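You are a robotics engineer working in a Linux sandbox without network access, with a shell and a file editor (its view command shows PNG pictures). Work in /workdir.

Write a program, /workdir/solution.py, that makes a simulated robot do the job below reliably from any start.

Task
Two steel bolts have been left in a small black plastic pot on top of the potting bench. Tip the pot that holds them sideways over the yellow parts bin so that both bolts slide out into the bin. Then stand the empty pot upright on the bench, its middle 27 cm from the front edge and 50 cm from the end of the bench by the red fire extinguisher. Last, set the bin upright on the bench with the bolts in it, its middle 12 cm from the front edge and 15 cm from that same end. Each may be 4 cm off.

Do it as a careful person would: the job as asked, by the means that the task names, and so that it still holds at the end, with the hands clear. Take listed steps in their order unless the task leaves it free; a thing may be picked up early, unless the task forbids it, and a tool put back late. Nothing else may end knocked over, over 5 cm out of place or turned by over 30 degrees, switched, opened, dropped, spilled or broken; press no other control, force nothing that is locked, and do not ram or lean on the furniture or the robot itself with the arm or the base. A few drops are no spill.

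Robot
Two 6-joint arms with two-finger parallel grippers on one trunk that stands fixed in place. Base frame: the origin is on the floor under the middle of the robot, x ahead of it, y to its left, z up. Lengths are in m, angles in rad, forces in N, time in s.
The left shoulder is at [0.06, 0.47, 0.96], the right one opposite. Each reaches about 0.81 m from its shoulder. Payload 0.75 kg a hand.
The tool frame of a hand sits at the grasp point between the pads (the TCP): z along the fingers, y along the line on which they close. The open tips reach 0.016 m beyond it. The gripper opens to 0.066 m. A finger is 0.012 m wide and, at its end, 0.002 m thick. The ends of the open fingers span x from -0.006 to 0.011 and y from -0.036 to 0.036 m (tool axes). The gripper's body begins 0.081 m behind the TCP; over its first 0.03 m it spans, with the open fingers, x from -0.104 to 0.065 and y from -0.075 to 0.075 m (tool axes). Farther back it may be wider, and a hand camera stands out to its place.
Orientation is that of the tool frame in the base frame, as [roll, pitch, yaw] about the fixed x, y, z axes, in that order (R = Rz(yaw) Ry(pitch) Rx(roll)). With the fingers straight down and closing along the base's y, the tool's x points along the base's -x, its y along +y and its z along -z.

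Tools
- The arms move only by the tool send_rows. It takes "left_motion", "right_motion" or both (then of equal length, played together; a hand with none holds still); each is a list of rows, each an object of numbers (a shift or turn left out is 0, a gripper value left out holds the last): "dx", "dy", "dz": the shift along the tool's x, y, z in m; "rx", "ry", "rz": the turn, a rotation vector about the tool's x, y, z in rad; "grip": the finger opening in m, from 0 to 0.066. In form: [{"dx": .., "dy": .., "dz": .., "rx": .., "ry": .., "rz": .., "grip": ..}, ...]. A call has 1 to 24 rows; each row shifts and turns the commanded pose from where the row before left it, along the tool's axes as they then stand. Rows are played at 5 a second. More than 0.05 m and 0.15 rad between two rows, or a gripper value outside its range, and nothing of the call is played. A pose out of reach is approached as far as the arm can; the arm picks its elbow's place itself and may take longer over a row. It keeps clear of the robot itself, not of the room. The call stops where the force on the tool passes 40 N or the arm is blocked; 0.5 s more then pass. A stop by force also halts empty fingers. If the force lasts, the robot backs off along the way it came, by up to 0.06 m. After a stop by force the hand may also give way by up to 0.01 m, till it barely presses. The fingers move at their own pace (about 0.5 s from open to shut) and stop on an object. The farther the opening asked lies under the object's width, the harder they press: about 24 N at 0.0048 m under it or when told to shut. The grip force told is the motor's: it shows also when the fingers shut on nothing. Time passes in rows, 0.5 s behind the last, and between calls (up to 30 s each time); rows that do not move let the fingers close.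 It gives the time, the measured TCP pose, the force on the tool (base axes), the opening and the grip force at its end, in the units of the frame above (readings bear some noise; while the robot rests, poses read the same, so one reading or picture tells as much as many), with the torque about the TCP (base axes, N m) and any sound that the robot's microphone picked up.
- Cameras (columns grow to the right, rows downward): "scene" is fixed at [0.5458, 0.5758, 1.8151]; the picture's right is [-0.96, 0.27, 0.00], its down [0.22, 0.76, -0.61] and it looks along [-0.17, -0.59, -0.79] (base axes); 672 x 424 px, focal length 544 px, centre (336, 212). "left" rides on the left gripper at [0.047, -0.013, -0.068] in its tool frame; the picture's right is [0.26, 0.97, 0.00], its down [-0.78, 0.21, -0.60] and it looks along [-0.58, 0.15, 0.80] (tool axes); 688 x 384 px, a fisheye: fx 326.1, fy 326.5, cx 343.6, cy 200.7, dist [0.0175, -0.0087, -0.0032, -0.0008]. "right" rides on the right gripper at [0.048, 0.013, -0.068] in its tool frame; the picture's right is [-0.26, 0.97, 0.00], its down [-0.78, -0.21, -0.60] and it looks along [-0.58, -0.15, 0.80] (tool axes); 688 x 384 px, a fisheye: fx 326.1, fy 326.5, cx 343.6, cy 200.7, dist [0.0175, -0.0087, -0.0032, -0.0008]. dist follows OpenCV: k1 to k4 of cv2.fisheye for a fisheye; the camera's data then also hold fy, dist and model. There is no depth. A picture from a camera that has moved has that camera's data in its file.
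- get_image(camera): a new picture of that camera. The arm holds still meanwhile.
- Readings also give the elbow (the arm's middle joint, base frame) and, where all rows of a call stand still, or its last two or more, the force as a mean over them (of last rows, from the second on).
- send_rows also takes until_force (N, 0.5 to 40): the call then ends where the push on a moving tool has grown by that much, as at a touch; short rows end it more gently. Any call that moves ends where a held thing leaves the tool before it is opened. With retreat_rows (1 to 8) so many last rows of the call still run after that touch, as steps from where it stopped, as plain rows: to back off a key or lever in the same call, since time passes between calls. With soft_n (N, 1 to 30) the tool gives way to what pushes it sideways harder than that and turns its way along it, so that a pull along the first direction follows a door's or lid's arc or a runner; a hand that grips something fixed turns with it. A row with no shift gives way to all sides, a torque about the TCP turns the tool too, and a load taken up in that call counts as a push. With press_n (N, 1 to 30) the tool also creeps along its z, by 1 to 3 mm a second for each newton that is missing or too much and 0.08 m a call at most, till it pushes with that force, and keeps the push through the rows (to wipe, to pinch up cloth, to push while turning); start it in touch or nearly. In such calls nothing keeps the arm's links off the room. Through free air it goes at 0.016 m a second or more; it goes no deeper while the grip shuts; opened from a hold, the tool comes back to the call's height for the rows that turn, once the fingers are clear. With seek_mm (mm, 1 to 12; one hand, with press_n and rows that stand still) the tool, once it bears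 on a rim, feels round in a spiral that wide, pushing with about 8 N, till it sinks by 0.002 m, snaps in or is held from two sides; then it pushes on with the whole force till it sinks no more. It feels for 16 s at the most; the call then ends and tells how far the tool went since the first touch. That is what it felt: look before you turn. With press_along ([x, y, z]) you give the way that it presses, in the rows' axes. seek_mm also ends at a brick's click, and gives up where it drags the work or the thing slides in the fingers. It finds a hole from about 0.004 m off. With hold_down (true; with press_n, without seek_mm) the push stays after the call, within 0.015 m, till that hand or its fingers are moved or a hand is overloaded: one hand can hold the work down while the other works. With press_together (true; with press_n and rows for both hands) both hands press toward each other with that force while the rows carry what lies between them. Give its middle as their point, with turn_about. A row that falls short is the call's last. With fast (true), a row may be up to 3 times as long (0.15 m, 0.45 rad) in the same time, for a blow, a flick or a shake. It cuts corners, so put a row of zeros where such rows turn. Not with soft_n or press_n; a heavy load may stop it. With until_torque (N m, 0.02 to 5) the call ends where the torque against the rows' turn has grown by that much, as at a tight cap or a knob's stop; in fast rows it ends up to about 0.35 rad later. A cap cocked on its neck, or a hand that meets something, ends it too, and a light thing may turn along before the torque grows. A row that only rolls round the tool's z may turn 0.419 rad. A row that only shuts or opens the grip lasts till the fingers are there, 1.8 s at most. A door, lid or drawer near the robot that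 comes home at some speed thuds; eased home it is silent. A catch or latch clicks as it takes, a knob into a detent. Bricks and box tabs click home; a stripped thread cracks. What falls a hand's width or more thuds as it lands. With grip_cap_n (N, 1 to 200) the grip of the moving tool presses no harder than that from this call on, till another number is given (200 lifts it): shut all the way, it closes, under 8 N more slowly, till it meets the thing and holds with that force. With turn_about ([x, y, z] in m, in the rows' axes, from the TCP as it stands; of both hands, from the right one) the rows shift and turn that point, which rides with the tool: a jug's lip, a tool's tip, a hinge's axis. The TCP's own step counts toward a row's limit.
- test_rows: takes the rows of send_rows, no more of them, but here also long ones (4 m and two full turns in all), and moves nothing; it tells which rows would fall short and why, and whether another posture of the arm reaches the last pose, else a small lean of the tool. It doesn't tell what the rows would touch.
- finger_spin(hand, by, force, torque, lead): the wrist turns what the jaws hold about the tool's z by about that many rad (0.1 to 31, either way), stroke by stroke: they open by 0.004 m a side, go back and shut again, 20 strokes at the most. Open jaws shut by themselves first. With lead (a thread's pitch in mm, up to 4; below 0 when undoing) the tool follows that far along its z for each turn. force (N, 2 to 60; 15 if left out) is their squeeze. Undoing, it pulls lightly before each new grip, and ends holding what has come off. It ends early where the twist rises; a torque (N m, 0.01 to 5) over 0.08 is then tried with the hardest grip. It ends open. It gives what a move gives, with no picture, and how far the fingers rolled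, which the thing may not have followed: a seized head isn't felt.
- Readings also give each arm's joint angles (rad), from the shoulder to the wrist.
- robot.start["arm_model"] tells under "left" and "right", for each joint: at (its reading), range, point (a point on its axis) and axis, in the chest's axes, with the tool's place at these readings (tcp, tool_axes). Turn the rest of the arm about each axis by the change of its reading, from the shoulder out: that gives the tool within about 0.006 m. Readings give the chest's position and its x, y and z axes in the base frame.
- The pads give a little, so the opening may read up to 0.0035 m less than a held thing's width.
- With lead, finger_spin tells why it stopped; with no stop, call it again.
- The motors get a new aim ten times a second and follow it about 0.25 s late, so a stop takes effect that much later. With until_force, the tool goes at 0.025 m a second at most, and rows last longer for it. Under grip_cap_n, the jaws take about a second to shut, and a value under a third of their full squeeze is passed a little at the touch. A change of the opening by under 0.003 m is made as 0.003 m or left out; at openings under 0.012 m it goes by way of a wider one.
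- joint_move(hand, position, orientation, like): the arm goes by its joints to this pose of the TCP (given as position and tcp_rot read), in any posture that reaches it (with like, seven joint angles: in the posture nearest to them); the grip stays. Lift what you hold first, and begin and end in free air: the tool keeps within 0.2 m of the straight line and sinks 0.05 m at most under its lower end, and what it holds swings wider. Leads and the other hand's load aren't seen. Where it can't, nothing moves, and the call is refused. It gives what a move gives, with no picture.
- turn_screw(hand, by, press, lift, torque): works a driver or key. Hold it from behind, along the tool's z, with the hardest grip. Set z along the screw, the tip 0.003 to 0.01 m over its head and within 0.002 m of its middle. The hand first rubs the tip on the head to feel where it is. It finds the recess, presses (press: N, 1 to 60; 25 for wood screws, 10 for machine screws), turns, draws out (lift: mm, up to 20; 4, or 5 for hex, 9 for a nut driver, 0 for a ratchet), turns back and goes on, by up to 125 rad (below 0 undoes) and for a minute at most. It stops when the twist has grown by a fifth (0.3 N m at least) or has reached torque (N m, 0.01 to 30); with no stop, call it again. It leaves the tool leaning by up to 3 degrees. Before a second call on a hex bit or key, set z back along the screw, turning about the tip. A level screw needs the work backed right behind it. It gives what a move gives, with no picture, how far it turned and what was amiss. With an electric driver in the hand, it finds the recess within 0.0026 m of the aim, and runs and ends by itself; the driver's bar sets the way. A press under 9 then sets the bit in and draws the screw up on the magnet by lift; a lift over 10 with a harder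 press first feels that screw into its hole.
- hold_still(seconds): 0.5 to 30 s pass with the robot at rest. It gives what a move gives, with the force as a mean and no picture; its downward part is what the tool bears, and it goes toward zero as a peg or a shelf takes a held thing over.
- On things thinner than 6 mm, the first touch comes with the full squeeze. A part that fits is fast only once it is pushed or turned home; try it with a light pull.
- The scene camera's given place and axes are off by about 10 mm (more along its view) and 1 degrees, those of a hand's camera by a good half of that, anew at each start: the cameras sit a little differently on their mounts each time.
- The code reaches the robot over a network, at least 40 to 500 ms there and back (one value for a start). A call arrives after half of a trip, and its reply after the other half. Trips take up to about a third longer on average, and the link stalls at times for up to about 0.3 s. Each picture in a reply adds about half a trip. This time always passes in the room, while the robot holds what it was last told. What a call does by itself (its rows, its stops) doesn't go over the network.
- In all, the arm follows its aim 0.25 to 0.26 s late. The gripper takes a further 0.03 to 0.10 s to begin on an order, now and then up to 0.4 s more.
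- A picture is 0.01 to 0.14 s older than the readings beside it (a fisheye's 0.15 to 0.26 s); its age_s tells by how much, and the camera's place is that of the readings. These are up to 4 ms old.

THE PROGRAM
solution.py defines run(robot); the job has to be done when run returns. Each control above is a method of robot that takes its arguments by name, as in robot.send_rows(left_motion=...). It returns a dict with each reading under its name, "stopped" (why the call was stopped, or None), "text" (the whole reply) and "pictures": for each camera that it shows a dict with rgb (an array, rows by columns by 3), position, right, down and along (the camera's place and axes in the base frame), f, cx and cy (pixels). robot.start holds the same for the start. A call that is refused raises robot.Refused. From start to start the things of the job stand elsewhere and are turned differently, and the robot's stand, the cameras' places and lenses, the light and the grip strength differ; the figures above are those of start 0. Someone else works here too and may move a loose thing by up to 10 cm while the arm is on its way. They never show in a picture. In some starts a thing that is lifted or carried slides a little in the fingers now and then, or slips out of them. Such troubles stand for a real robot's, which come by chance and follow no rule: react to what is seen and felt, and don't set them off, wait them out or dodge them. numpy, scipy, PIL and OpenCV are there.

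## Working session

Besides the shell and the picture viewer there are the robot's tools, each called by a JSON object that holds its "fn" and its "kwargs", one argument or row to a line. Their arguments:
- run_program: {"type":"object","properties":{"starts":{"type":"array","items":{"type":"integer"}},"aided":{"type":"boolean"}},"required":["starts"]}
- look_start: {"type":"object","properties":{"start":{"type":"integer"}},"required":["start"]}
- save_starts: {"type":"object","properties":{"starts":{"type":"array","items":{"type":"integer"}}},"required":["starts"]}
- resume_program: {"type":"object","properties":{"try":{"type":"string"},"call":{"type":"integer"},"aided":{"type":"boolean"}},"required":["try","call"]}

Start 0 reads:
clock: 0.0
left_position: [0.3003, 0.4702, 1.1582]
left_tcp_rot: [-3.14, -0.007, 3.14]
left_contact_force: [-0.5, -0.1, -0.1]
left_torque: [-0.02, -0.05, 0.0]
left_gripper_width: 0.0659
left_gripper_force: 0.0
left_joint angles: [-0.002, -0.335, 0.0, 1.585, 0.002, 1.901, -0.003]
left_elbow: [0.017, 0.4698, 1.263]
right_position: [0.3004, -0.4697, 1.1586]
right_tcp_rot: [3.14, -0.005, -3.14]
right_contact_force: [-0.3, 0.5, -0.8]
right_torque: [-0.02, -0.05, -0.01]
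right_gripper_width: 0.0659
right_gripper_force: 0.2
right_joint angles: [0.0, -0.337, 0.0, 1.585, 0.002, 1.901, -0.003]
right_elbow: [0.0172, -0.4701, 1.2629]
chest position: [-0.0, -0.0001, 0.9598]
chest axes: [[1.0, 0.0, 0.0], [0.0, 1.0, 0.0], [0.0, 0.0, 1.0]]
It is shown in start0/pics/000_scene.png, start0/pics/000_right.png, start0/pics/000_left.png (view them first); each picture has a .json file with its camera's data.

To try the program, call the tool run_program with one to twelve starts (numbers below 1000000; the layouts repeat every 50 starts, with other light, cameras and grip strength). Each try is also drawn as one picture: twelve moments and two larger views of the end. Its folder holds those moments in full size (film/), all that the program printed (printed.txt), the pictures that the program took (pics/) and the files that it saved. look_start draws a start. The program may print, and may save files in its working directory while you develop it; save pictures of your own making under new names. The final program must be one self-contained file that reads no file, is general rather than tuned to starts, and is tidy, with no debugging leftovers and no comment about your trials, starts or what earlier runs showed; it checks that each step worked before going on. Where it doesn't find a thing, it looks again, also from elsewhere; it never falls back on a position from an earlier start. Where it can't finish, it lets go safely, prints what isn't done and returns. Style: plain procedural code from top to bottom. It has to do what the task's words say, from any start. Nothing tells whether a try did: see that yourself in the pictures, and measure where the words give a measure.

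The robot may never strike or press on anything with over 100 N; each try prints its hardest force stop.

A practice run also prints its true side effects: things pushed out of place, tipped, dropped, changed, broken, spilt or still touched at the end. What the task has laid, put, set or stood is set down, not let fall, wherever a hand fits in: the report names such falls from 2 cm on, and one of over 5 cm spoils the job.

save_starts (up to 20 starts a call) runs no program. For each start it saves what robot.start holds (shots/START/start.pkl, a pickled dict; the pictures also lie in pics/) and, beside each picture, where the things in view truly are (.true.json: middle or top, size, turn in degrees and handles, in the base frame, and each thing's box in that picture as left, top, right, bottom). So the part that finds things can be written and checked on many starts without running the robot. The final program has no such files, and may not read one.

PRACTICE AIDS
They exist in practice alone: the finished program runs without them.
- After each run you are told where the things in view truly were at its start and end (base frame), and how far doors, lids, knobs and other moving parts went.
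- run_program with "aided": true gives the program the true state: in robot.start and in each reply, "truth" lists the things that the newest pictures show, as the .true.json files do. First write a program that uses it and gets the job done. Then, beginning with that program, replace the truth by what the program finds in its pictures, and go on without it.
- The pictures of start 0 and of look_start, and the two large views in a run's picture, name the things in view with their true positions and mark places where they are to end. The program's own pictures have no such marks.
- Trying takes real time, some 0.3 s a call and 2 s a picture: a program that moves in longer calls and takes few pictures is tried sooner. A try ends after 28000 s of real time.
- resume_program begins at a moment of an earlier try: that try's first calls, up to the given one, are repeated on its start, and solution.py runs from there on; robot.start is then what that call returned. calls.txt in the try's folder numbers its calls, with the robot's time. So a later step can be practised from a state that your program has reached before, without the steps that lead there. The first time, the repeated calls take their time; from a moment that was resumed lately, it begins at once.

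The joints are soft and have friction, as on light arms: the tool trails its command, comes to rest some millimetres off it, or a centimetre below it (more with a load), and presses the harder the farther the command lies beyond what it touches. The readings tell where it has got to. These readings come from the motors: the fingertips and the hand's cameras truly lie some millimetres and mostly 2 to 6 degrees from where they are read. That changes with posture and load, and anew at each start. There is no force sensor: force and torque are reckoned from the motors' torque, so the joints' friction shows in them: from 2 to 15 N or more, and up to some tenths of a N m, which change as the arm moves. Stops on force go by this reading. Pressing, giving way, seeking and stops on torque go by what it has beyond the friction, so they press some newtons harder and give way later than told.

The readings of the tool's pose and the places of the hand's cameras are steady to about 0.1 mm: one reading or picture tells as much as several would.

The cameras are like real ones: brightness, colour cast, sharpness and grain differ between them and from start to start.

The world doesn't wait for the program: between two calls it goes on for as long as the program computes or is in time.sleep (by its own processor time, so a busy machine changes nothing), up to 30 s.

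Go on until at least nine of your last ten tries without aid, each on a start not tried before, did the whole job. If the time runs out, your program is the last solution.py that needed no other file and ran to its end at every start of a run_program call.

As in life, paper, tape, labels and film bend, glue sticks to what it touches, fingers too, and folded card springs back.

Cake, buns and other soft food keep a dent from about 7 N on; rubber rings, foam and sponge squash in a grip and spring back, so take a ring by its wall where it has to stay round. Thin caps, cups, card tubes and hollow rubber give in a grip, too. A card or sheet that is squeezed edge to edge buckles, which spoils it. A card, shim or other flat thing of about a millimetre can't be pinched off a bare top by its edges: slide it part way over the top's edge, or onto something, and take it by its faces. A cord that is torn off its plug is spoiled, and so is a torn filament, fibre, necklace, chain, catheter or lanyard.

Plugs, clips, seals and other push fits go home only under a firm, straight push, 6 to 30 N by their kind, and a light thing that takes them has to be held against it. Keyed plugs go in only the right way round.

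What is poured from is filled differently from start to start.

```bash
cd /workdir; ls -laR . | head -50; cat start0/pics/*.json; nproc; python3 -V; python3 -c "import cv2, scipy, numpy; print(cv2.__version__, scipy.__version__, numpy.__version__)"
```

```text
.:
total 16
drwxr-xr-x  4 agent agent 4096 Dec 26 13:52 .
drwxr-xr-x 22 root  root  4096 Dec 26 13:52 ..
drwxr-xr-x  2 agent agent 4096 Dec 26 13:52 pics
drwxr-xr-x  3 agent agent 4096 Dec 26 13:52 start0

./pics:
total 8
drwxr-xr-x 2 agent agent 4096 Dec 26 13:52 .
drwxr-xr-x 4 agent agent 4096 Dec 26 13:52 ..

./start0:
total 12
drwxr-xr-x 3 agent agent 4096 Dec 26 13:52 .
drwxr-xr-x 4 agent agent 4096 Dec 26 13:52 ..
drwxr-xr-x 2 agent agent 4096 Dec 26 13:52 pics

./start0/pics:
total 1012
drwxr-xr-x 2 agent agent   4096 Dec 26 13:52 .
drwxr-xr-x 3 agent agent   4096 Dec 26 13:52 ..
-rw-r--r-- 1 agent agent    276 Jan  1  1970 000_left.json
-rw-r--r-- 1 agent agent 336333 Jan  1  1970 000_left.png
-rw-r--r-- 1 agent agent    275 Jan  1  1970 000_right.json
-rw-r--r-- 1 agent agent 298064 Jan  1  1970 000_right.png
-rw-r--r-- 1 agent agent    198 Jan  1  1970 000_scene.json
-rw-r--r-- 1 agent agent 376325 Jan  1  1970 000_scene.png
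{"position": [0.2538, 0.4578, 1.2269], "right": [-0.2538, 0.9673, 0.0014], "down": [0.7803, 0.2039, 0.5912], "along": [0.5716, 0.1511, -0.8065], "f": 326.1, "cx": 343.6, "cy": 200.7, "fy": 326.5, "dist": [0.0175, -0.0087, -0.0032, -0.0008], "model": "fisheye", "age_s": 0.169}{"position": [0.2534, -0.4568, 1.2263], "right": [0.2554, 0.9669, 0.0007], "down": [0.7782, -0.206, 0.5933], "along": [0.5738, -0.151, -0.805], "f": 326.1, "cx": 343.6, "cy": 200.7, "fy": 326.5, "dist": [0.0175, -0.0087, -0.0032, -0.0008], "model": "fisheye", "age_s": 0.246}{"position": [0.5458, 0.5758, 1.8151], "right": [-0.9619, 0.2734, 0.0], "down": [0.2158, 0.7593, -0.6139], "along": [-0.1678, -0.5905, -0.7894], "f": 543.5, "cx": 336.0, "cy": 212.0, "age_s": 0.073}2
Python 3.13.15
4.12.0 1.16.1 2.3.5
```

View /workdir/start0/pics/000_scene.png

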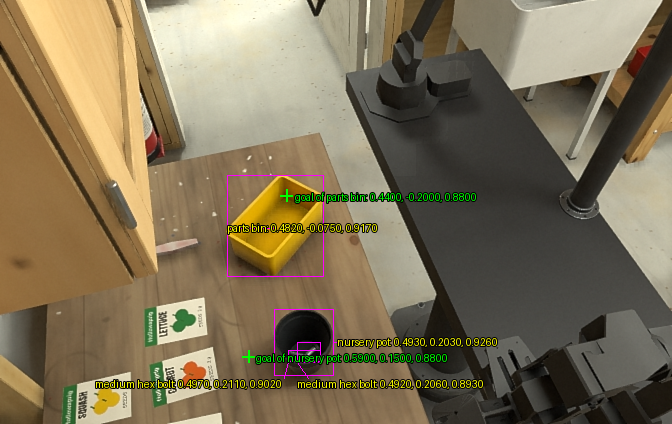

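View /workdir/start0/pics/000_right.png

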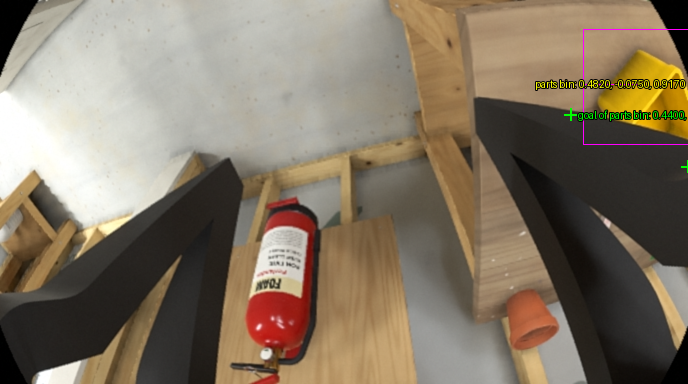

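View /workdir/start0/pics/000_left.png

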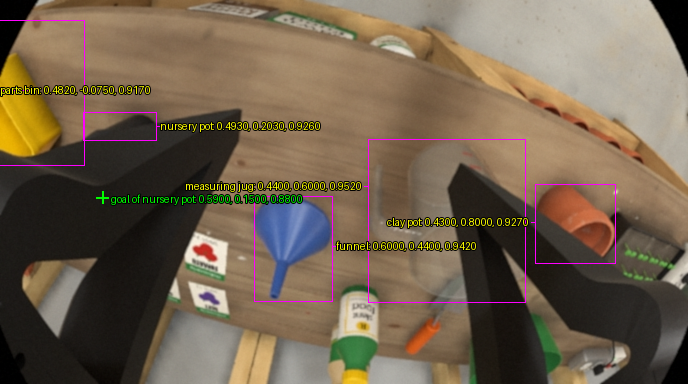

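{"fn": "save_starts", "kwargs": {
  "starts": [0,1,2,3,4,5,6,7,8,9,10,11,12,13,14,15,16,17,18,19]
}}

```text
shots/0: start.pkl, pics/000_scene.true.json, pics/000_right.true.json, pics/000_left.true.json
shots/1: start.pkl, pics/000_scene.true.json, pics/000_right.true.json, pics/000_left.true.json
shots/2: start.pkl, pics/000_scene.true.json, pics/000_right.true.json, pics/000_left.true.json
shots/3: start.pkl, pics/000_scene.true.json, pics/000_right.true.json, pics/000_left.true.json
shots/4: start.pkl, pics/000_scene.true.json, pics/000_right.true.json, pics/000_left.true.json
shots/5: start.pkl, pics/000_scene.true.json, pics/000_right.true.json, pics/000_left.true.json
shots/6: start.pkl, pics/000_scene.true.json, pics/000_right.true.json, pics/000_left.true.json
shots/7: start.pkl, pics/000_scene.true.json, pics/000_right.true.json, pics/000_left.true.json
shots/8: start.pkl, pics/000_scene.true.json, pics/000_right.true.json, pics/000_left.true.json
shots/9: start.pkl, pics/000_scene.true.json, pics/000_right.true.json, pics/000_left.true.json
shots/10: start.pkl, pics/000_scene.true.json, pics/000_right.true.json, pics/000_left.true.json
shots/11: start.pkl, pics/000_scene.true.json, pics/000_right.true.json, pics/000_left.true.json
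shots/12: start.pkl, pics/000_scene.true.json, pics/000_right.true.json, pics/000_left.true.json
shots/13: start.pkl, pics/000_scene.true.json, pics/000_right.true.json, pics/000_left.true.json
shots/14: start.pkl, pics/000_scene.true.json, pics/000_right.true.json, pics/000_left.true.json
shots/15: start.pkl, pics/000_scene.true.json, pics/000_right.true.json, pics/000_left.true.json
shots/16: start.pkl, pics/000_scene.true.json, pics/000_right.true.json, pics/000_left.true.json
shots/17: start.pkl, pics/000_scene.true.json, pics/000_right.true.json, pics/000_left.true.json
shots/18: start.pkl, pics/000_scene.true.json, pics/000_right.true.json, pics/000_left.true.json
shots/19: start.pkl, pics/000_scene.true.json, pics/000_right.true.json, pics/000_left.true.json
```

{"fn": "look_start", "kwargs": {
  "start": 1
}}

```text
clock: 0.0
left_position: [0.2929, 0.2005, 1.2125]
left_tcp_rot: [3.133, -0.005, -3.142]
left_contact_force: [0.4, -0.3, -0.6]
left_torque: [-0.04, 0.02, -0.01]
left_gripper_width: 0.066
left_gripper_force: 0.1
left_joint angles: [0.859, 0.168, 0.0, 0.817, 0.0, 2.168, 0.857]
left_elbow: [0.131, 0.3879, 1.2459]
right_position: [0.3009, -0.4699, 1.1583]
right_tcp_rot: [3.141, -0.005, 3.14]
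right_contact_force: [0.4, 0.2, 1.7]
right_torque: [-0.02, 0.06, 0.03]
right_gripper_width: 0.066
right_gripper_force: 0.0
right_joint angles: [0.0, -0.335, 0.0, 1.583, 0.0, 1.899, 0.002]
right_elbow: [0.0179, -0.4699, 1.263]
chest position: [0.0002, 0.0001, 0.9599]
chest axes: [[1.0, 0.0, 0.0], [0.0, 1.0, 0.0], [0.0, 0.0, 1.0]]
pictures: runs/002_start1/pics/000_scene.png, runs/002_start1/pics/000_right.png, runs/002_start1/pics/000_left.png
```

```bash
cd /workdir; ls -R shots/0 runs; for f in shots/0/pics/*.true.json; do echo $f; cat $f; echo; done; python3 -c "
import pickle
d=pickle.load(open('shots/0/start.pkl','rb'))
for k,v in d.items():
    if k=='pictures':
        for c,p in v.items(): print(c,{a:(b if a!='rgb' else b.shape) for a,b in p.items()})
    else: print(k,repr(v))
"
```

```text
runs:
002_start1

runs/002_start1:
pics

runs/002_start1/pics:
000_left.json
000_left.png
000_right.json
000_right.png
000_scene.json
000_scene.png

shots/0:
pics
start.pkl

shots/0/pics:
000_left.json
000_left.png
000_left.true.json
000_right.json
000_right.png
000_right.true.json
000_scene.json
000_scene.png
000_scene.true.json
shots/0/pics/000_left.true.json
{"time_s": 0.0, "things": [{"name": "nursery pot", "centre": [0.493, 0.203, 0.926], "size": [0.1, 0.1, 0.093], "yaw": 0.0, "tilt": 0, "foot_top_z": [0.88, 0.973], "box": [83, 112, 156, 140]}, {"name": "parts bin", "centre": [0.482, -0.075, 0.917], "size": [0.11, 0.18, 0.075], "yaw": 131.0, "tilt": 0, "foot_top_z": [0.88, 0.955], "box": [-25, 20, 84, 165]}, {"name": "medium hex bolt", "centre": [0.492, 0.206, 0.893], "size": [0.056, 0.016, 0.019], "yaw": 26.0, "tilt": 2, "foot_top_z": [0.882, 0.904]}, {"name": "medium hex bolt", "centre": [0.497, 0.211, 0.902], "size": [0.056, 0.016, 0.019], "yaw": -24.0, "tilt": 29, "foot_top_z":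 [0.881, 0.923]}, {"name": "potting bench top", "top": [0.63, 0.72, 0.88], "size": [0.6, 2.1], "yaw": 0.0}, {"name": "measuring jug", "centre": [0.44, 0.6, 0.952], "size": [0.173, 0.12, 0.145], "yaw": -90.0, "tilt": 0, "foot_top_z": [0.88, 1.025], "handles": [[0.44, 0.52, 0.96]], "box": [368, 139, 525, 302]}, {"name": "funnel", "centre": [0.6, 0.44, 0.942], "size": [0.135, 0.115, 0.125], "yaw": 0.0, "tilt": 0, "foot_top_z": [0.88, 1.005], "box": [254, 196, 332, 301]}, {"name": "clay pot", "centre": [0.43, 0.8, 0.927], "size": [0.1, 0.1, 0.093], "yaw": 0.0, "tilt": 0, "foot_top_z": [0.88, 0.973], "box": [535, 184, 615, 263]}]}
shots/0/pics/000_right.true.json
{"time_s": 0.0, "things": [{"name": "nursery pot", "centre": [0.493, 0.203, 0.926], "size": [0.1, 0.1, 0.093], "yaw": 0.0, "tilt": 0, "foot_top_z": [0.88, 0.973]}, {"name": "parts bin", "centre": [0.482, -0.075, 0.917], "size": [0.11, 0.18, 0.075], "yaw": 131.0, "tilt": 0, "foot_top_z": [0.88, 0.955], "box": [583, 29, 701, 144]}, {"name": "medium hex bolt", "centre": [0.492, 0.206, 0.893], "size": [0.056, 0.016, 0.019], "yaw": 26.0, "tilt": 2, "foot_top_z": [0.882, 0.904]}, {"name": "medium hex bolt", "centre": [0.497, 0.211, 0.902], "size": [0.056, 0.016, 0.019], "yaw": -24.0, "tilt": 29, "foot_top_z": [0.881, 0.923]}, {"name": "potting bench top", "top": [0.63, 0.72, 0.88], "size": [0.6, 2.1], "yaw": 0.0}, {"name": "measuring jug", "centre": [0.44, 0.6, 0.952], "size": [0.173, 0.12, 0.145], "yaw": -90.0, "tilt": 0, "foot_top_z": [0.88, 1.025], "handles": [[0.44, 0.52, 0.96]]}, {"name": "funnel", "centre": [0.6, 0.44, 0.942], "size": [0.135, 0.115, 0.125], "yaw": 0.0, "tilt": 0, "foot_top_z": [0.88, 1.005]}, {"name": "clay pot", "centre": [0.43, 0.8, 0.927], "size": [0.1, 0.1, 0.093], "yaw": 0.0, "tilt": 0, "foot_top_z":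 [0.88, 0.973]}]}
shots/0/pics/000_scene.true.json
{"time_s": 0.0, "things": [{"name": "nursery pot", "centre": [0.493, 0.203, 0.926], "size": [0.1, 0.1, 0.093], "yaw": 0.0, "tilt": 0, "foot_top_z": [0.88, 0.973], "box": [274, 309, 333, 375]}, {"name": "parts bin", "centre": [0.482, -0.075, 0.917], "size": [0.11, 0.18, 0.075], "yaw": 131.0, "tilt": 0, "foot_top_z": [0.88, 0.955], "box": [227, 175, 323, 276]}, {"name": "medium hex bolt", "centre": [0.492, 0.206, 0.893], "size": [0.056, 0.016, 0.019], "yaw": 26.0, "tilt": 2, "foot_top_z": [0.882, 0.904], "box": [297, 342, 320, 362]}, {"name": "medium hex bolt", "centre": [0.497, 0.211, 0.902], "size": [0.056, 0.016, 0.019], "yaw": -24.0, "tilt": 29, "foot_top_z": [0.881, 0.923], "box": [288, 350, 320, 361]}, {"name": "potting bench top", "top": [0.63, 0.72, 0.88], "size": [0.6, 2.1], "yaw": 0.0}, {"name": "measuring jug", "centre": [0.44, 0.6, 0.952], "size": [0.173, 0.12, 0.145], "yaw": -90.0, "tilt": 0, "foot_top_z": [0.88, 1.025], "handles": [[0.44, 0.52, 0.96]]}, {"name": "funnel", "centre": [0.6, 0.44, 0.942], "size": [0.135, 0.115, 0.125], "yaw": 0.0, "tilt": 0, "foot_top_z": [0.88, 1.005]}, {"name": "clay pot", "centre": [0.43, 0.8, 0.927], "size": [0.1, 0.1, 0.093], "yaw": 0.0, "tilt": 0, "foot_top_z": [0.88, 0.973]}]}
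stopped None
text 'clock: 0.0\nleft_position: [0.3003, 0.4702, 1.1582]\nleft_tcp_rot: [-3.14, -0.007, 3.14]\nleft_contact_force: [-0.5, -0.1, -0.1]\nleft_torque: [-0.02, -0.05, 0.0]\nleft_gripper_width: 0.0659\nleft_gripper_force: 0.0\nleft_joint angles: [-0.002, -0.335, 0.0, 1.585, 0.002, 1.901, -0.003]\nleft_elbow: [0.017, 0.4698, 1.263]\nright_position: [0.3004, -0.4697, 1.1586]\nright_tcp_rot: [3.14, -0.005, -3.14]\nright_contact_force: [-0.3, 0.5, -0.8]\nright_torque: [-0.02, -0.05, -0.01]\nright_gripper_width: 0.0659\nright_gripper_force: 0.2\nright_joint angles: [0.0, -0.337, 0.0, 1.585, 0.002, 1.901, -0.003]\nright_elbow: [0.0172, -0.4701, 1.2629]\nchest position: [-0.0, -0.0001, 0.9598]\nchest axes: [[1.0, 0.0, 0.0], [0.0, 1.0, 0.0], [0.0, 0.0, 1.0]]'
clock 0.0
left_position [0.3003, 0.4702, 1.1582]
left_tcp_rot [-3.14, -0.007, 3.14]
left_contact_force [-0.5, -0.1, -0.1]
left_torque [-0.02, -0.05, 0.0]
left_gripper_width 0.0659
left_gripper_force 0.0
left_joint angles [-0.002, -0.335, 0.0, 1.585, 0.002, 1.901, -0.003]
left_elbow [0.017, 0.4698, 1.263]
right_position [0.3004, -0.4697, 1.1586]
right_tcp_rot [3.14, -0.005, -3.14]
right_contact_force [-0.3, 0.5, -0.8]
right_torque [-0.02, -0.05, -0.01]
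right_gripper_width 0.0659
right_gripper_force 0.2
right_joint angles [0.0, -0.337, 0.0, 1.585, 0.002, 1.901, -0.003]
right_elbow [0.0172, -0.4701, 1.2629]
chest position [-0.0, -0.0001, 0.9598]
chest axes [[1.0, 0.0, 0.0], [0.0, 1.0, 0.0], [0.0, 0.0, 1.0]]
scene {'position': array([0.5458, 0.5758, 1.8151]), 'right': array([-0.9619,  0.2734,  0.    ]), 'down': array([ 0.2158,  0.7593, -0.6139]), 'along': array([-0.1678, -0.5905, -0.7894]), 'f': 543.5, 'cx': 336.0, 'cy': 212.0, 'age_s': 0.073, 'rgb': (424, 672, 3)}
right {'position': array([ 0.2534, -0.4568,  1.2263]), 'right': array([2.554e-01, 9.669e-01, 7.000e-04]), 'down': array([ 0.7782, -0.206 ,  0.5933]), 'along': array([ 0.5738, -0.151 , -0.805 ]), 'f': 326.1, 'cx': 343.6, 'cy': 200.7, 'fy': 326.5, 'dist': array([ 0.0175, -0.0087, -0.0032, -0.0008]), 'model': 'fisheye', 'age_s': 0.246, 'rgb': (384, 688, 3)}
left {'position': array([0.2538, 0.4578, 1.2269]), 'right': array([-0.2538,  0.9673,  0.0014]), 'down': array([0.7803, 0.2039, 0.5912]), 'along': array([ 0.5716,  0.1511, -0.8065]), 'f': 326.1, 'cx': 343.6, 'cy': 200.7, 'fy': 326.5, 'dist': array([ 0.0175, -0.0087, -0.0032, -0.0008]), 'model': 'fisheye', 'age_s': 0.169, 'rgb': (384, 688, 3)}
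arm_model {'left': {'at': [-0.00175, -0.33563, 0.0, 1.58458, 0.00105, 1.90119, -0.00332], 'range': [[-3.05433, 3.05433], [-1.81514, 1.22173], [0.0, 0.0], [0.03491, 3.10669], [-3.05433, 3.05433], [-1.8326, 2.19911], [-3.05433, 3.05433]], 'point': [[0.06, 0.47, -0.048], [0.06, 0.47, 0.0], [0.06, 0.47, 0.0], [0.0174, 0.4699, 0.3029], [0.2071, 0.4703, 0.3662], [0.302, 0.4704, 0.3978], [0.3011, 0.4703, 0.293]], 'axis': [[0.0, 0.0, -1.0], [-0.0018, 1.0, 0.0], [0.0, 0.0, 0.0], [-0.0018, 1.0, 0.0], [-0.9486, -0.0017, -0.3164], [-0.0014, 1.0, -0.001], [0.0085, 0.001, 1.0]], 'slides': [False, False, False, False, False, False, False], 'tcp': [0.3004, 0.4702, 0.1981], 'tool_axes': [[-1.0, 0.0011, 0.0077], [0.0011, 1.0, -0.001], [-0.0077, -0.001, -1.0]]}, 'right': {'at': [-0.00052, -0.33772, 0.0, 1.58441, 0.0014, 1.90031, -0.00279], 'range': [[-3.05433, 3.05433], [-1.81514, 1.22173], [0.0, 0.0], [0.03491, 3.10669], [-3.05433, 3.05433], [-1.8326, 2.19911], [-3.05433, 3.05433]], 'point': [[0.06, -0.47, -0.0481], [0.06, -0.47, 0.0], [0.06, -0.47, 0.0], [0.0168, -0.47, 0.3028], [0.2064, -0.4701, 0.3665], [0.3012, -0.4701, 0.3983], [0.3006, -0.47, 0.2936]], 'axis': [[0.0, 0.0, 1.0], [0.0005, 1.0, 0.0], [0.0, 0.0, 0.0], [0.0005, 1.0, 0.0], [0.9479, -0.0005, 0.3185], [0.0, 1.0, 0.0014], [-0.0053, 0.0014, -1.0]], 'slides': [False, False, False, False, False, False, False], 'tcp': [0.3002, -0.4698, 0.1986], 'tool_axes': [[-1.0, -0.0019, 0.0045], [-0.0019, 1.0, 0.0014], [-0.0045, 0.0014, -1.0]]}}
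```

{"fn": "save_starts", "kwargs": {
  "starts": [20,21,22,23,24,25,26,27,28,29,30,31,32,33,34,35,36,37,38,39]
}}

```text
shots/20: start.pkl, pics/000_scene.true.json, pics/000_right.true.json, pics/000_left.true.json
shots/21: start.pkl, pics/000_scene.true.json, pics/000_right.true.json, pics/000_left.true.json
shots/22: start.pkl, pics/000_scene.true.json, pics/000_right.true.json, pics/000_left.true.json
shots/23: start.pkl, pics/000_scene.true.json, pics/000_right.true.json, pics/000_left.true.json
shots/24: start.pkl, pics/000_scene.true.json, pics/000_right.true.json, pics/000_left.true.json
shots/25: start.pkl, pics/000_scene.true.json, pics/000_right.true.json, pics/000_left.true.json
shots/26: start.pkl, pics/000_scene.true.json, pics/000_right.true.json, pics/000_left.true.json
shots/27: start.pkl, pics/000_scene.true.json, pics/000_right.true.json, pics/000_left.true.json
shots/28: start.pkl, pics/000_scene.true.json, pics/000_right.true.json, pics/000_left.true.json
shots/29: start.pkl, pics/000_scene.true.json, pics/000_right.true.json, pics/000_left.true.json
shots/30: start.pkl, pics/000_scene.true.json, pics/000_right.true.json, pics/000_left.true.json
shots/31: start.pkl, pics/000_scene.true.json, pics/000_right.true.json, pics/000_left.true.json
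shots/32: start.pkl, pics/000_scene.true.json, pics/000_right.true.json, pics/000_left.true.json
shots/33: start.pkl, pics/000_scene.true.json, pics/000_right.true.json, pics/000_left.true.json
shots/34: start.pkl, pics/000_scene.true.json, pics/000_right.true.json, pics/000_left.true.json
shots/35: start.pkl, pics/000_scene.true.json, pics/000_right.true.json, pics/000_left.true.json
shots/36: start.pkl, pics/000_scene.true.json, pics/000_right.true.json, pics/000_left.true.json
shots/37: start.pkl, pics/000_scene.true.json, pics/000_right.true.json, pics/000_left.true.json
shots/38: start.pkl, pics/000_scene.true.json, pics/000_right.true.json, pics/000_left.true.json
shots/39: start.pkl, pics/000_scene.true.json, pics/000_right.true.json, pics/000_left.true.json
```

{"fn": "save_starts", "kwargs": {
  "starts": [40,41,42,43,44,45,46,47,48,49]
}}

```text
shots/40: start.pkl, pics/000_scene.true.json, pics/000_right.true.json, pics/000_left.true.json
shots/41: start.pkl, pics/000_scene.true.json, pics/000_right.true.json, pics/000_left.true.json
shots/42: start.pkl, pics/000_scene.true.json, pics/000_right.true.json, pics/000_left.true.json
shots/43: start.pkl, pics/000_scene.true.json, pics/000_right.true.json, pics/000_left.true.json
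shots/44: start.pkl, pics/000_scene.true.json, pics/000_right.true.json, pics/000_left.true.json
shots/45: start.pkl, pics/000_scene.true.json, pics/000_right.true.json, pics/000_left.true.json
shots/46: start.pkl, pics/000_scene.true.json, pics/000_right.true.json, pics/000_left.true.json
shots/47: start.pkl, pics/000_scene.true.json, pics/000_right.true.json, pics/000_left.true.json
shots/48: start.pkl, pics/000_scene.true.json, pics/000_right.true.json, pics/000_left.true.json
shots/49: start.pkl, pics/000_scene.true.json, pics/000_right.true.json, pics/000_left.true.json
```

```bash
cd /workdir; cat > summ.py <<'E'
import pickle, json, numpy as np
from PIL import Image
for s in range(50):
    d=pickle.load(open(f'shots/{s}/start.pkl','rb'))
    t=json.load(open(f'shots/{s}/pics/000_scene.true.json'))['things']
    g=lambda n:[x for x in t if x['name']==n]
    p=g('nursery pot')[0]; b=g('parts bin')[0]; be=g('potting bench top')[0]
    print(s,'pot',p['centre'],p['size'],'bin',b['centre'][:2],b['size'],b['yaw'],'bench',be['top'],be['size'],be['yaw'],'L',np.round(d['left_position'],2),'R',np.round(d['right_position'],2),'cam',np.round(d['pictures']['scene']['position'],2), [x['name'] for x in t if x['name'] not in('nursery pot','parts bin','potting bench top','medium hex bolt','measuring jug','funnel','clay pot')])
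for k in range(5):
    im=Image.new('RGB',(672*3,424*4))
    for i in range(12):
        s=k*12+i
        if s>=50: break
        d=pickle.load(open(f'shots/{s}/start.pkl','rb'))
        im.paste(Image.fromarray(d['pictures']['scene']['rgb']),((i%3)*672,(i//3)*424))
    im.save(f'/tmp/m{k}.png')
E
python3 summ.py
```

```text
0 pot [0.493, 0.203, 0.926] [0.1, 0.1, 0.093] bin [0.482, -0.075] [0.11, 0.18, 0.075] 131.0 bench [0.63, 0.72, 0.88] [0.6, 2.1] 0.0 L [0.3  0.47 1.16] R [ 0.3  -0.47  1.16] cam [0.55 0.58 1.82] []
1 pot [0.462, 0.253, 0.926] [0.1, 0.1, 0.093] bin [0.49, 0.042] [0.11, 0.18, 0.075] -127.0 bench [0.63, 0.72, 0.88] [0.6, 2.1] 0.0 L [0.29 0.2  1.21] R [ 0.3  -0.47  1.16] cam [ 0.23 -0.04  1.97] []
2 pot [0.412, 0.132, 0.926] [0.1, 0.1, 0.093] bin [0.421, -0.037] [0.11, 0.18, 0.075] 4.0 bench [0.58, 0.67, 0.88] [0.6, 2.1] 0.0 L [0.3  0.47 1.16] R [ 0.3  -0.47  1.16] cam [ 0.43 -0.15  2.02] ['plant food cap', 'plant food bottle']Traceback (most recent call last):
  File "/workdir/summ.py", line 7, in <module>
    p=g('nursery pot')[0]; b=g('parts bin')[0]; be=g('potting bench top')[0]
                                                   ~~~~~~~~~~~~~~~~~~~~~~^^^
IndexError: list index out of range
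```

```bash
cd /workdir; cat > summ.py <<'E'
import pickle, json, numpy as np
from PIL import Image
for s in range(50):
    d=pickle.load(open(f'shots/{s}/start.pkl','rb'))
    t=sum([json.load(open(f'shots/{s}/pics/000_{c}.true.json'))['things'] for c in('scene','left','right')],[])
    g=lambda n:([x for x in t if x['name']==n]+[{}])[0]
    p=g('nursery pot'); b=g('parts bin'); be=g('potting bench top')
    print(s,'pot',p.get('centre'),p.get('size'),'bin',b.get('centre'),b.get('size'),b.get('yaw'),'bench',be.get('top'),be.get('yaw'),'L',np.round(d['left_position'],2),'R',np.round(d['right_position'],2),'cam',np.round(d['pictures']['scene']['position'],2), {x['name'] for x in t if x['name'] not in('nursery pot','parts bin','potting bench top','medium hex bolt','measuring jug','funnel','clay pot')})
for k in range(5):
    im=Image.new('RGB',(672*3,424*4))
    for i in range(12):
        s=k*12+i
        if s>=50: break
        d=pickle.load(open(f'shots/{s}/start.pkl','rb'))
        im.paste(Image.fromarray(d['pictures']['scene']['rgb']),((i%3)*672,(i//3)*424))
    im.save(f'/tmp/m{k}.png')
E
python3 summ.py
```

```text
0 pot [0.493, 0.203, 0.926] [0.1, 0.1, 0.093] bin [0.482, -0.075, 0.917] [0.11, 0.18, 0.075] 131.0 bench [0.63, 0.72, 0.88] 0.0 L [0.3  0.47 1.16] R [ 0.3  -0.47  1.16] cam [0.55 0.58 1.82] set()
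1 pot [0.462, 0.253, 0.926] [0.1, 0.1, 0.093] bin [0.49, 0.042, 0.917] [0.11, 0.18, 0.075] -127.0 bench [0.63, 0.72, 0.88] 0.0 L [0.29 0.2  1.21] R [ 0.3  -0.47  1.16] cam [ 0.23 -0.04  1.97] set()
2 pot [0.412, 0.132, 0.926] [0.1, 0.1, 0.093] bin [0.421, -0.037, 0.917] [0.11, 0.18, 0.075] 4.0 bench [0.58, 0.67, 0.88] 0.0 L [0.3  0.47 1.16] R [ 0.3  -0.47  1.16] cam [ 0.43 -0.15  2.02] {'plant food cap', 'plant food bottle'}
3 pot [0.462, 0.303, 0.926] [0.1, 0.1, 0.093] bin [0.484, 0.119, 0.917] [0.11, 0.18, 0.075] 43.0 bench None None L [0.29 0.2  1.21] R [ 0.3  -0.47  1.16] cam [0.51 0.83 1.98] set()
4 pot [0.384, 0.153, 0.926] [0.1, 0.1, 0.093] bin [0.383, -0.07, 0.917] [0.11, 0.18, 0.075] -13.0 bench [0.58, 0.67, 0.88] 0.0 L [0.3  0.47 1.16] R [ 0.3  -0.47  1.16] cam [ 0.17 -0.19  2.  ] {'plant food cap', 'plant food bottle'}
5 pot [0.488, 0.253, 0.926] [0.1, 0.1, 0.093] bin [0.468, 0.035, 0.917] [0.11, 0.18, 0.075] 14.0 bench None None L [0.3  0.47 1.16] R [ 0.3  -0.47  1.16] cam [0.05 0.45 1.84] set()
6 pot [0.512, 0.312, 0.926] [0.1, 0.1, 0.093] bin [0.531, 0.139, 0.917] [0.11, 0.18, 0.075] 35.0 bench None None L [0.27 0.23 1.21] R [ 0.3  -0.47  1.16] cam [0.53 0.62 1.71] set()
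7 pot [0.512, 0.153, 0.926] [0.1, 0.1, 0.093] bin [0.485, -0.103, 0.917] [0.11, 0.18, 0.075] -17.0 bench [0.68, 0.72, 0.88] 0.0 L [0.3  0.47 1.16] R [ 0.3  -0.47  1.16] cam [0.41 0.62 1.81] set()
8 pot [0.493, 0.153, 0.926] [0.1, 0.1, 0.093] bin [0.499, -0.031, 0.917] [0.11, 0.18, 0.075] -139.0 bench [0.63, 0.67, 0.88] 0.0 L [0.3  0.47 1.16] R [ 0.3  -0.47  1.16] cam [0.38 0.23 2.01] {'plant food cap'}
9 pot [0.404, 0.253, 0.926] [0.1, 0.1, 0.093] bin [0.409, 0.046, 0.917] [0.11, 0.18, 0.075] -8.0 bench [0.63, 0.77, 0.88] 0.0 L [0.3  0.47 1.16] R [ 0.3  -0.47  1.16] cam [0.47 0.64 1.76] set()
10 pot [0.462, 0.203, 0.926] [0.1, 0.1, 0.093] bin [0.497, -0.034, 0.917] [0.11, 0.18, 0.075] -180.0 bench [0.68, 0.72, 0.88] 0.0 L [0.3  0.47 1.16] R [ 0.3  -0.47  1.16] cam [ 0.33 -0.22  2.01] set()
11 pot [0.412, 0.12, 0.926] [0.1, 0.1, 0.093] bin [0.383, -0.122, 0.917] [0.11, 0.18, 0.075] 126.0 bench [0.58, 0.67, 0.88] 0.0 L [0.3  0.47 1.16] R [ 0.29 -0.2   1.21] cam [0.25 0.22 1.96] {'plant food cap', 'plant food bottle'}
12 pot [0.377, 0.153, 0.926] [0.1, 0.1, 0.093] bin [0.4, -0.032, 0.917] [0.11, 0.18, 0.075] 10.0 bench [0.58, 0.67, 0.88] 0.0 L [0.3  0.47 1.16] R [ 0.3  -0.47  1.16] cam [ 0.39 -0.07  2.03] {'plant food cap', 'plant food bottle'}
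13 pot [0.419, 0.253, 0.926] [0.1, 0.1, 0.093] bin [0.415, 0.049, 0.917] [0.11, 0.18, 0.075] 49.0 bench None None L [0.3  0.47 1.16] R [ 0.3  -0.47  1.16] cam [0.5  0.28 1.98] set()
14 pot [0.462, 0.205, 0.926] [0.1, 0.1, 0.093] bin [0.433, 0.045, 0.917] [0.11, 0.18, 0.075] -75.0 bench [0.63, 0.67, 0.88] 0.0 L [0.3  0.47 1.16] R [ 0.3  -0.47  1.16] cam [0.66 0.51 1.83] {'plant food cap'}
15 pot [0.512, 0.093, 0.926] [0.1, 0.1, 0.093] bin [0.516, -0.093, 0.917] [0.11, 0.18, 0.075] 152.0 bench [0.68, 0.67, 0.88] 0.0 L [0.3  0.47 1.16] R [ 0.3  -0.19  1.21] cam [0.66 0.28 1.92] set()
16 pot [0.459, 0.253, 0.926] [0.1, 0.1, 0.093] bin [0.488, 0.074, 0.917] [0.11, 0.18, 0.075] 27.0 bench [0.68, 0.77, 0.88] 0.0 L [0.29 0.21 1.21] R [ 0.3  -0.47  1.16] cam [0.64 0.54 1.68] set()
17 pot [0.412, 0.202, 0.926] [0.1, 0.1, 0.093] bin [0.409, -0.018, 0.917] [0.11, 0.18, 0.075] -89.0 bench None None L [0.3  0.47 1.16] R [ 0.3  -0.47  1.16] cam [0.53 0.49 1.86] {'plant food cap'}
18 pot [0.462, 0.295, 0.926] [0.1, 0.1, 0.093] bin [0.461, 0.086, 0.917] [0.11, 0.18, 0.075] -164.0 bench None None L [0.27 0.22 1.21] R [ 0.3  -0.47  1.16] cam [0.51 0.61 1.7 ] set()
19 pot [0.412, 0.201, 0.926] [0.1, 0.1, 0.093] bin [0.395, 0.025, 0.917] [0.11, 0.18, 0.075] 139.0 bench [0.58, 0.67, 0.88] 0.0 L [0.3  0.47 1.16] R [ 0.3  -0.47  1.16] cam [0.59 0.57 1.79] {'plant food cap', 'plant food bottle'}
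20 pot [0.347, 0.203, 0.926] [0.1, 0.1, 0.093] bin [0.374, 0.042, 0.917] [0.11, 0.18, 0.075] -87.0 bench None None L [0.3  0.19 1.21] R [ 0.3  -0.47  1.16] cam [0.61 0.64 2.  ] set()
21 pot [0.37, 0.203, 0.926] [0.1, 0.1, 0.093] bin [0.354, -0.056, 0.917] [0.11, 0.18, 0.075] 176.0 bench [0.58, 0.72, 0.88] 0.0 L [0.3  0.47 1.16] R [ 0.3  -0.47  1.16] cam [0.41 0.52 1.86] {'plant food cap', 'plant food bottle'}
22 pot [0.462, 0.31, 0.926] [0.1, 0.1, 0.093] bin [0.499, 0.124, 0.917] [0.11, 0.18, 0.075] 9.0 bench [0.63, 0.77, 0.88] 0.0 L [0.26 0.24 1.21] R [ 0.3  -0.47  1.16] cam [0.54 0.46 1.84] set()
23 pot [0.482, 0.203, 0.926] [0.1, 0.1, 0.093] bin [0.465, -0.066, 0.917] [0.11, 0.18, 0.075] -2.0 bench [0.68, 0.72, 0.88] 0.0 L [0.3  0.47 1.16] R [ 0.3  -0.47  1.16] cam [0.26 0.58 1.83] set()
24 pot [0.512, 0.239, 0.926] [0.1, 0.1, 0.093] bin [0.532, 0.061, 0.917] [0.11, 0.18, 0.075] 89.0 bench None None L [0.3  0.47 1.16] R [ 0.3  -0.47  1.16] cam [0.1  0.42 1.88] set()
25 pot [0.512, 0.194, 0.926] [0.1, 0.1, 0.093] bin [0.503, 0.051, 0.917] [0.11, 0.18, 0.075] 77.0 bench None None L [0.3  0.2  1.21] R [ 0.3  -0.47  1.16] cam [ 0.46 -0.17  1.96] set()
26 pot [0.462, 0.163, 0.926] [0.1, 0.1, 0.093] bin [0.461, -0.097, 0.917] [0.11, 0.18, 0.075] 114.0 bench [0.63, 0.72, 0.88] 0.0 L [0.3  0.47 1.16] R [ 0.3  -0.47  1.16] cam [0.33 0.54 1.86] {'plant food cap'}
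27 pot [0.472, 0.203, 0.926] [0.1, 0.1, 0.093] bin [0.472, -0.049, 0.917] [0.11, 0.18, 0.075] -89.0 bench [0.68, 0.72, 0.88] 0.0 L [0.3  0.47 1.16] R [ 0.3  -0.47  1.16] cam [-0.02  0.34  1.86] set()
28 pot [0.462, 0.119, 0.926] [0.1, 0.1, 0.093] bin [0.491, -0.071, 0.917] [0.11, 0.18, 0.075] -135.0 bench [0.63, 0.67, 0.88] 0.0 L [0.3  0.47 1.16] R [ 0.3  -0.47  1.16] cam [0.43 0.24 2.01] {'plant food cap'}
29 pot [0.462, 0.237, 0.926] [0.1, 0.1, 0.093] bin [0.493, -0.022, 0.917] [0.11, 0.18, 0.075] -39.0 bench None None L [0.25 0.15 1.21] R [ 0.3  -0.47  1.16] cam [0.59 0.47 1.75] set()
30 pot [0.452, 0.203, 0.926] [0.1, 0.1, 0.093] bin [0.441, -0.058, 0.917] [0.11, 0.18, 0.075] 171.0 bench [0.68, 0.72, 0.88] 0.0 L [0.3  0.47 1.16] R [ 0.3  -0.47  1.16] cam [0.68 0.68 2.16] set()
31 pot [0.462, 0.122, 0.926] [0.1, 0.1, 0.093] bin [0.46, -0.16, 0.917] [0.11, 0.18, 0.075] -95.0 bench [0.63, 0.67, 0.88] 0.0 L [0.3  0.47 1.16] R [ 0.25 -0.15  1.21] cam [0.11 0.24 1.91] {'plant food cap'}
32 pot [0.412, 0.298, 0.926] [0.1, 0.1, 0.093] bin [0.412, 0.028, 0.917] [0.11, 0.18, 0.075] 19.0 bench None None L [0.28 0.21 1.21] R [ 0.3  -0.47  1.16] cam [0.52 0.61 1.68] set()
33 pot [0.428, 0.153, 0.926] [0.1, 0.1, 0.093] bin [0.425, -0.044, 0.917] [0.11, 0.18, 0.075] 177.0 bench [0.63, 0.67, 0.88] 0.0 L [0.3  0.47 1.16] R [ 0.3  -0.47  1.16] cam [ 0.08 -0.02  1.99] {'plant food cap'}
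34 pot [0.367, 0.153, 0.926] [0.1, 0.1, 0.093] bin [0.342, -0.109, 0.917] [0.11, 0.18, 0.075] -134.0 bench [0.58, 0.67, 0.88] 0.0 L [0.3  0.47 1.16] R [ 0.25 -0.15  1.21] cam [0.16 0.34 1.92] {'plant food cap', 'plant food bottle'}
35 pot [0.462, 0.175, 0.926] [0.1, 0.1, 0.093] bin [0.468, -0.082, 0.917] [0.11, 0.18, 0.075] 96.0 bench [0.63, 0.72, 0.88] 0.0 L [0.3  0.47 1.16] R [ 0.3  -0.47  1.16] cam [0.17 0.11 2.01] {'plant food cap'}
36 pot [0.462, 0.198, 0.926] [0.1, 0.1, 0.093] bin [0.437, -0.054, 0.917] [0.11, 0.18, 0.075] -125.0 bench [0.63, 0.77, 0.88] 0.0 L [0.3  0.47 1.16] R [ 0.3  -0.47  1.16] cam [ 0.06 -0.09  1.97] set()
37 pot [0.512, 0.235, 0.926] [0.1, 0.1, 0.093] bin [0.51, -0.011, 0.917] [0.11, 0.18, 0.075] -140.0 bench [0.68, 0.72, 0.88] 0.0 L [0.3  0.47 1.16] R [ 0.3  -0.47  1.16] cam [0.09 0.54 1.8 ] set()
38 pot [0.404, 0.153, 0.926] [0.1, 0.1, 0.093] bin [0.379, -0.069, 0.917] [0.11, 0.18, 0.075] 20.0 bench [0.63, 0.67, 0.88] 0.0 L [0.3  0.47 1.16] R [ 0.25 -0.15  1.21] cam [0.06 0.21 1.9 ] {'plant food cap'}
39 pot [0.512, 0.236, 0.926] [0.1, 0.1, 0.093] bin [0.495, -0.008, 0.917] [0.11, 0.18, 0.075] -42.0 bench [0.68, 0.72, 0.88] 0.0 L [0.3  0.47 1.16] R [ 0.3  -0.47  1.16] cam [0.71 0.69 2.15] set()
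40 pot [0.379, 0.253, 0.926] [0.1, 0.1, 0.093] bin [0.367, -0.002, 0.917] [0.11, 0.18, 0.075] -97.0 bench None None L [0.3  0.47 1.16] R [ 0.3  -0.47  1.16] cam [-0.31  0.48  2.09] {'plant food cap'}
41 pot [0.462, 0.196, 0.926] [0.1, 0.1, 0.093] bin [0.447, -0.038, 0.917] [0.11, 0.18, 0.075] 37.0 bench [0.63, 0.77, 0.88] 0.0 L [0.3  0.47 1.16] R [ 0.3  -0.47  1.16] cam [0.31 0.26 2.  ] set()
42 pot [0.422, 0.203, 0.926] [0.1, 0.1, 0.093] bin [0.403, 0.005, 0.917] [0.11, 0.18, 0.075] -80.0 bench [0.63, 0.72, 0.88] 0.0 L [0.3  0.47 1.16] R [ 0.3  -0.47  1.16] cam [0.16 0.79 2.09] {'plant food cap'}
43 pot [0.397, 0.253, 0.926] [0.1, 0.1, 0.093] bin [0.398, -0.024, 0.917] [0.11, 0.18, 0.075] -92.0 bench [0.63, 0.77, 0.88] 0.0 L [0.3  0.47 1.16] R [ 0.3  -0.47  1.16] cam [-0.1   0.34  1.83] set()
44 pot [0.512, 0.205, 0.926] [0.1, 0.1, 0.093] bin [0.497, -0.027, 0.917] [0.11, 0.18, 0.075] -81.0 bench [0.68, 0.77, 0.88] 0.0 L [0.3  0.47 1.16] R [ 0.3  -0.47  1.16] cam [0.51 0.19 2.03] set()
45 pot [0.462, 0.119, 0.926] [0.1, 0.1, 0.093] bin [0.484, -0.134, 0.917] [0.11, 0.18, 0.075] -102.0 bench [0.63, 0.67, 0.88] 0.0 L [0.3  0.47 1.16] R [ 0.3  -0.47  1.16] cam [0.01 0.16 2.32] {'plant food cap'}
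46 pot [0.395, 0.203, 0.926] [0.1, 0.1, 0.093] bin [0.405, -0.015, 0.917] [0.11, 0.18, 0.075] -176.0 bench [0.63, 0.72, 0.88] 0.0 L [0.3  0.47 1.16] R [ 0.3  -0.47  1.16] cam [0.48 0.57 1.83] {'plant food cap'}
47 pot [0.401, 0.203, 0.926] [0.1, 0.1, 0.093] bin [0.435, -0.029, 0.917] [0.11, 0.18, 0.075] 63.0 bench [0.63, 0.72, 0.88] 0.0 L [0.3  0.47 1.16] R [ 0.3  -0.47  1.16] cam [0.55 0.57 1.81] {'plant food cap'}
48 pot [0.512, 0.251, 0.926] [0.1, 0.1, 0.093] bin [0.493, 0.069, 0.917] [0.11, 0.18, 0.075] -156.0 bench None None L [0.25 0.15 1.21] R [ 0.3  -0.47  1.16] cam [0.39 0.6  1.65] set()
49 pot [0.412, 0.109, 0.926] [0.1, 0.1, 0.093] bin [0.391, -0.112, 0.917] [0.11, 0.18, 0.075] -147.0 bench [0.58, 0.67, 0.88] 0.0 L [0.3  0.47 1.16] R [ 0.3  -0.47  1.16] cam [0.46 0.13 2.02] {'plant food cap', 'plant food bottle'}
```

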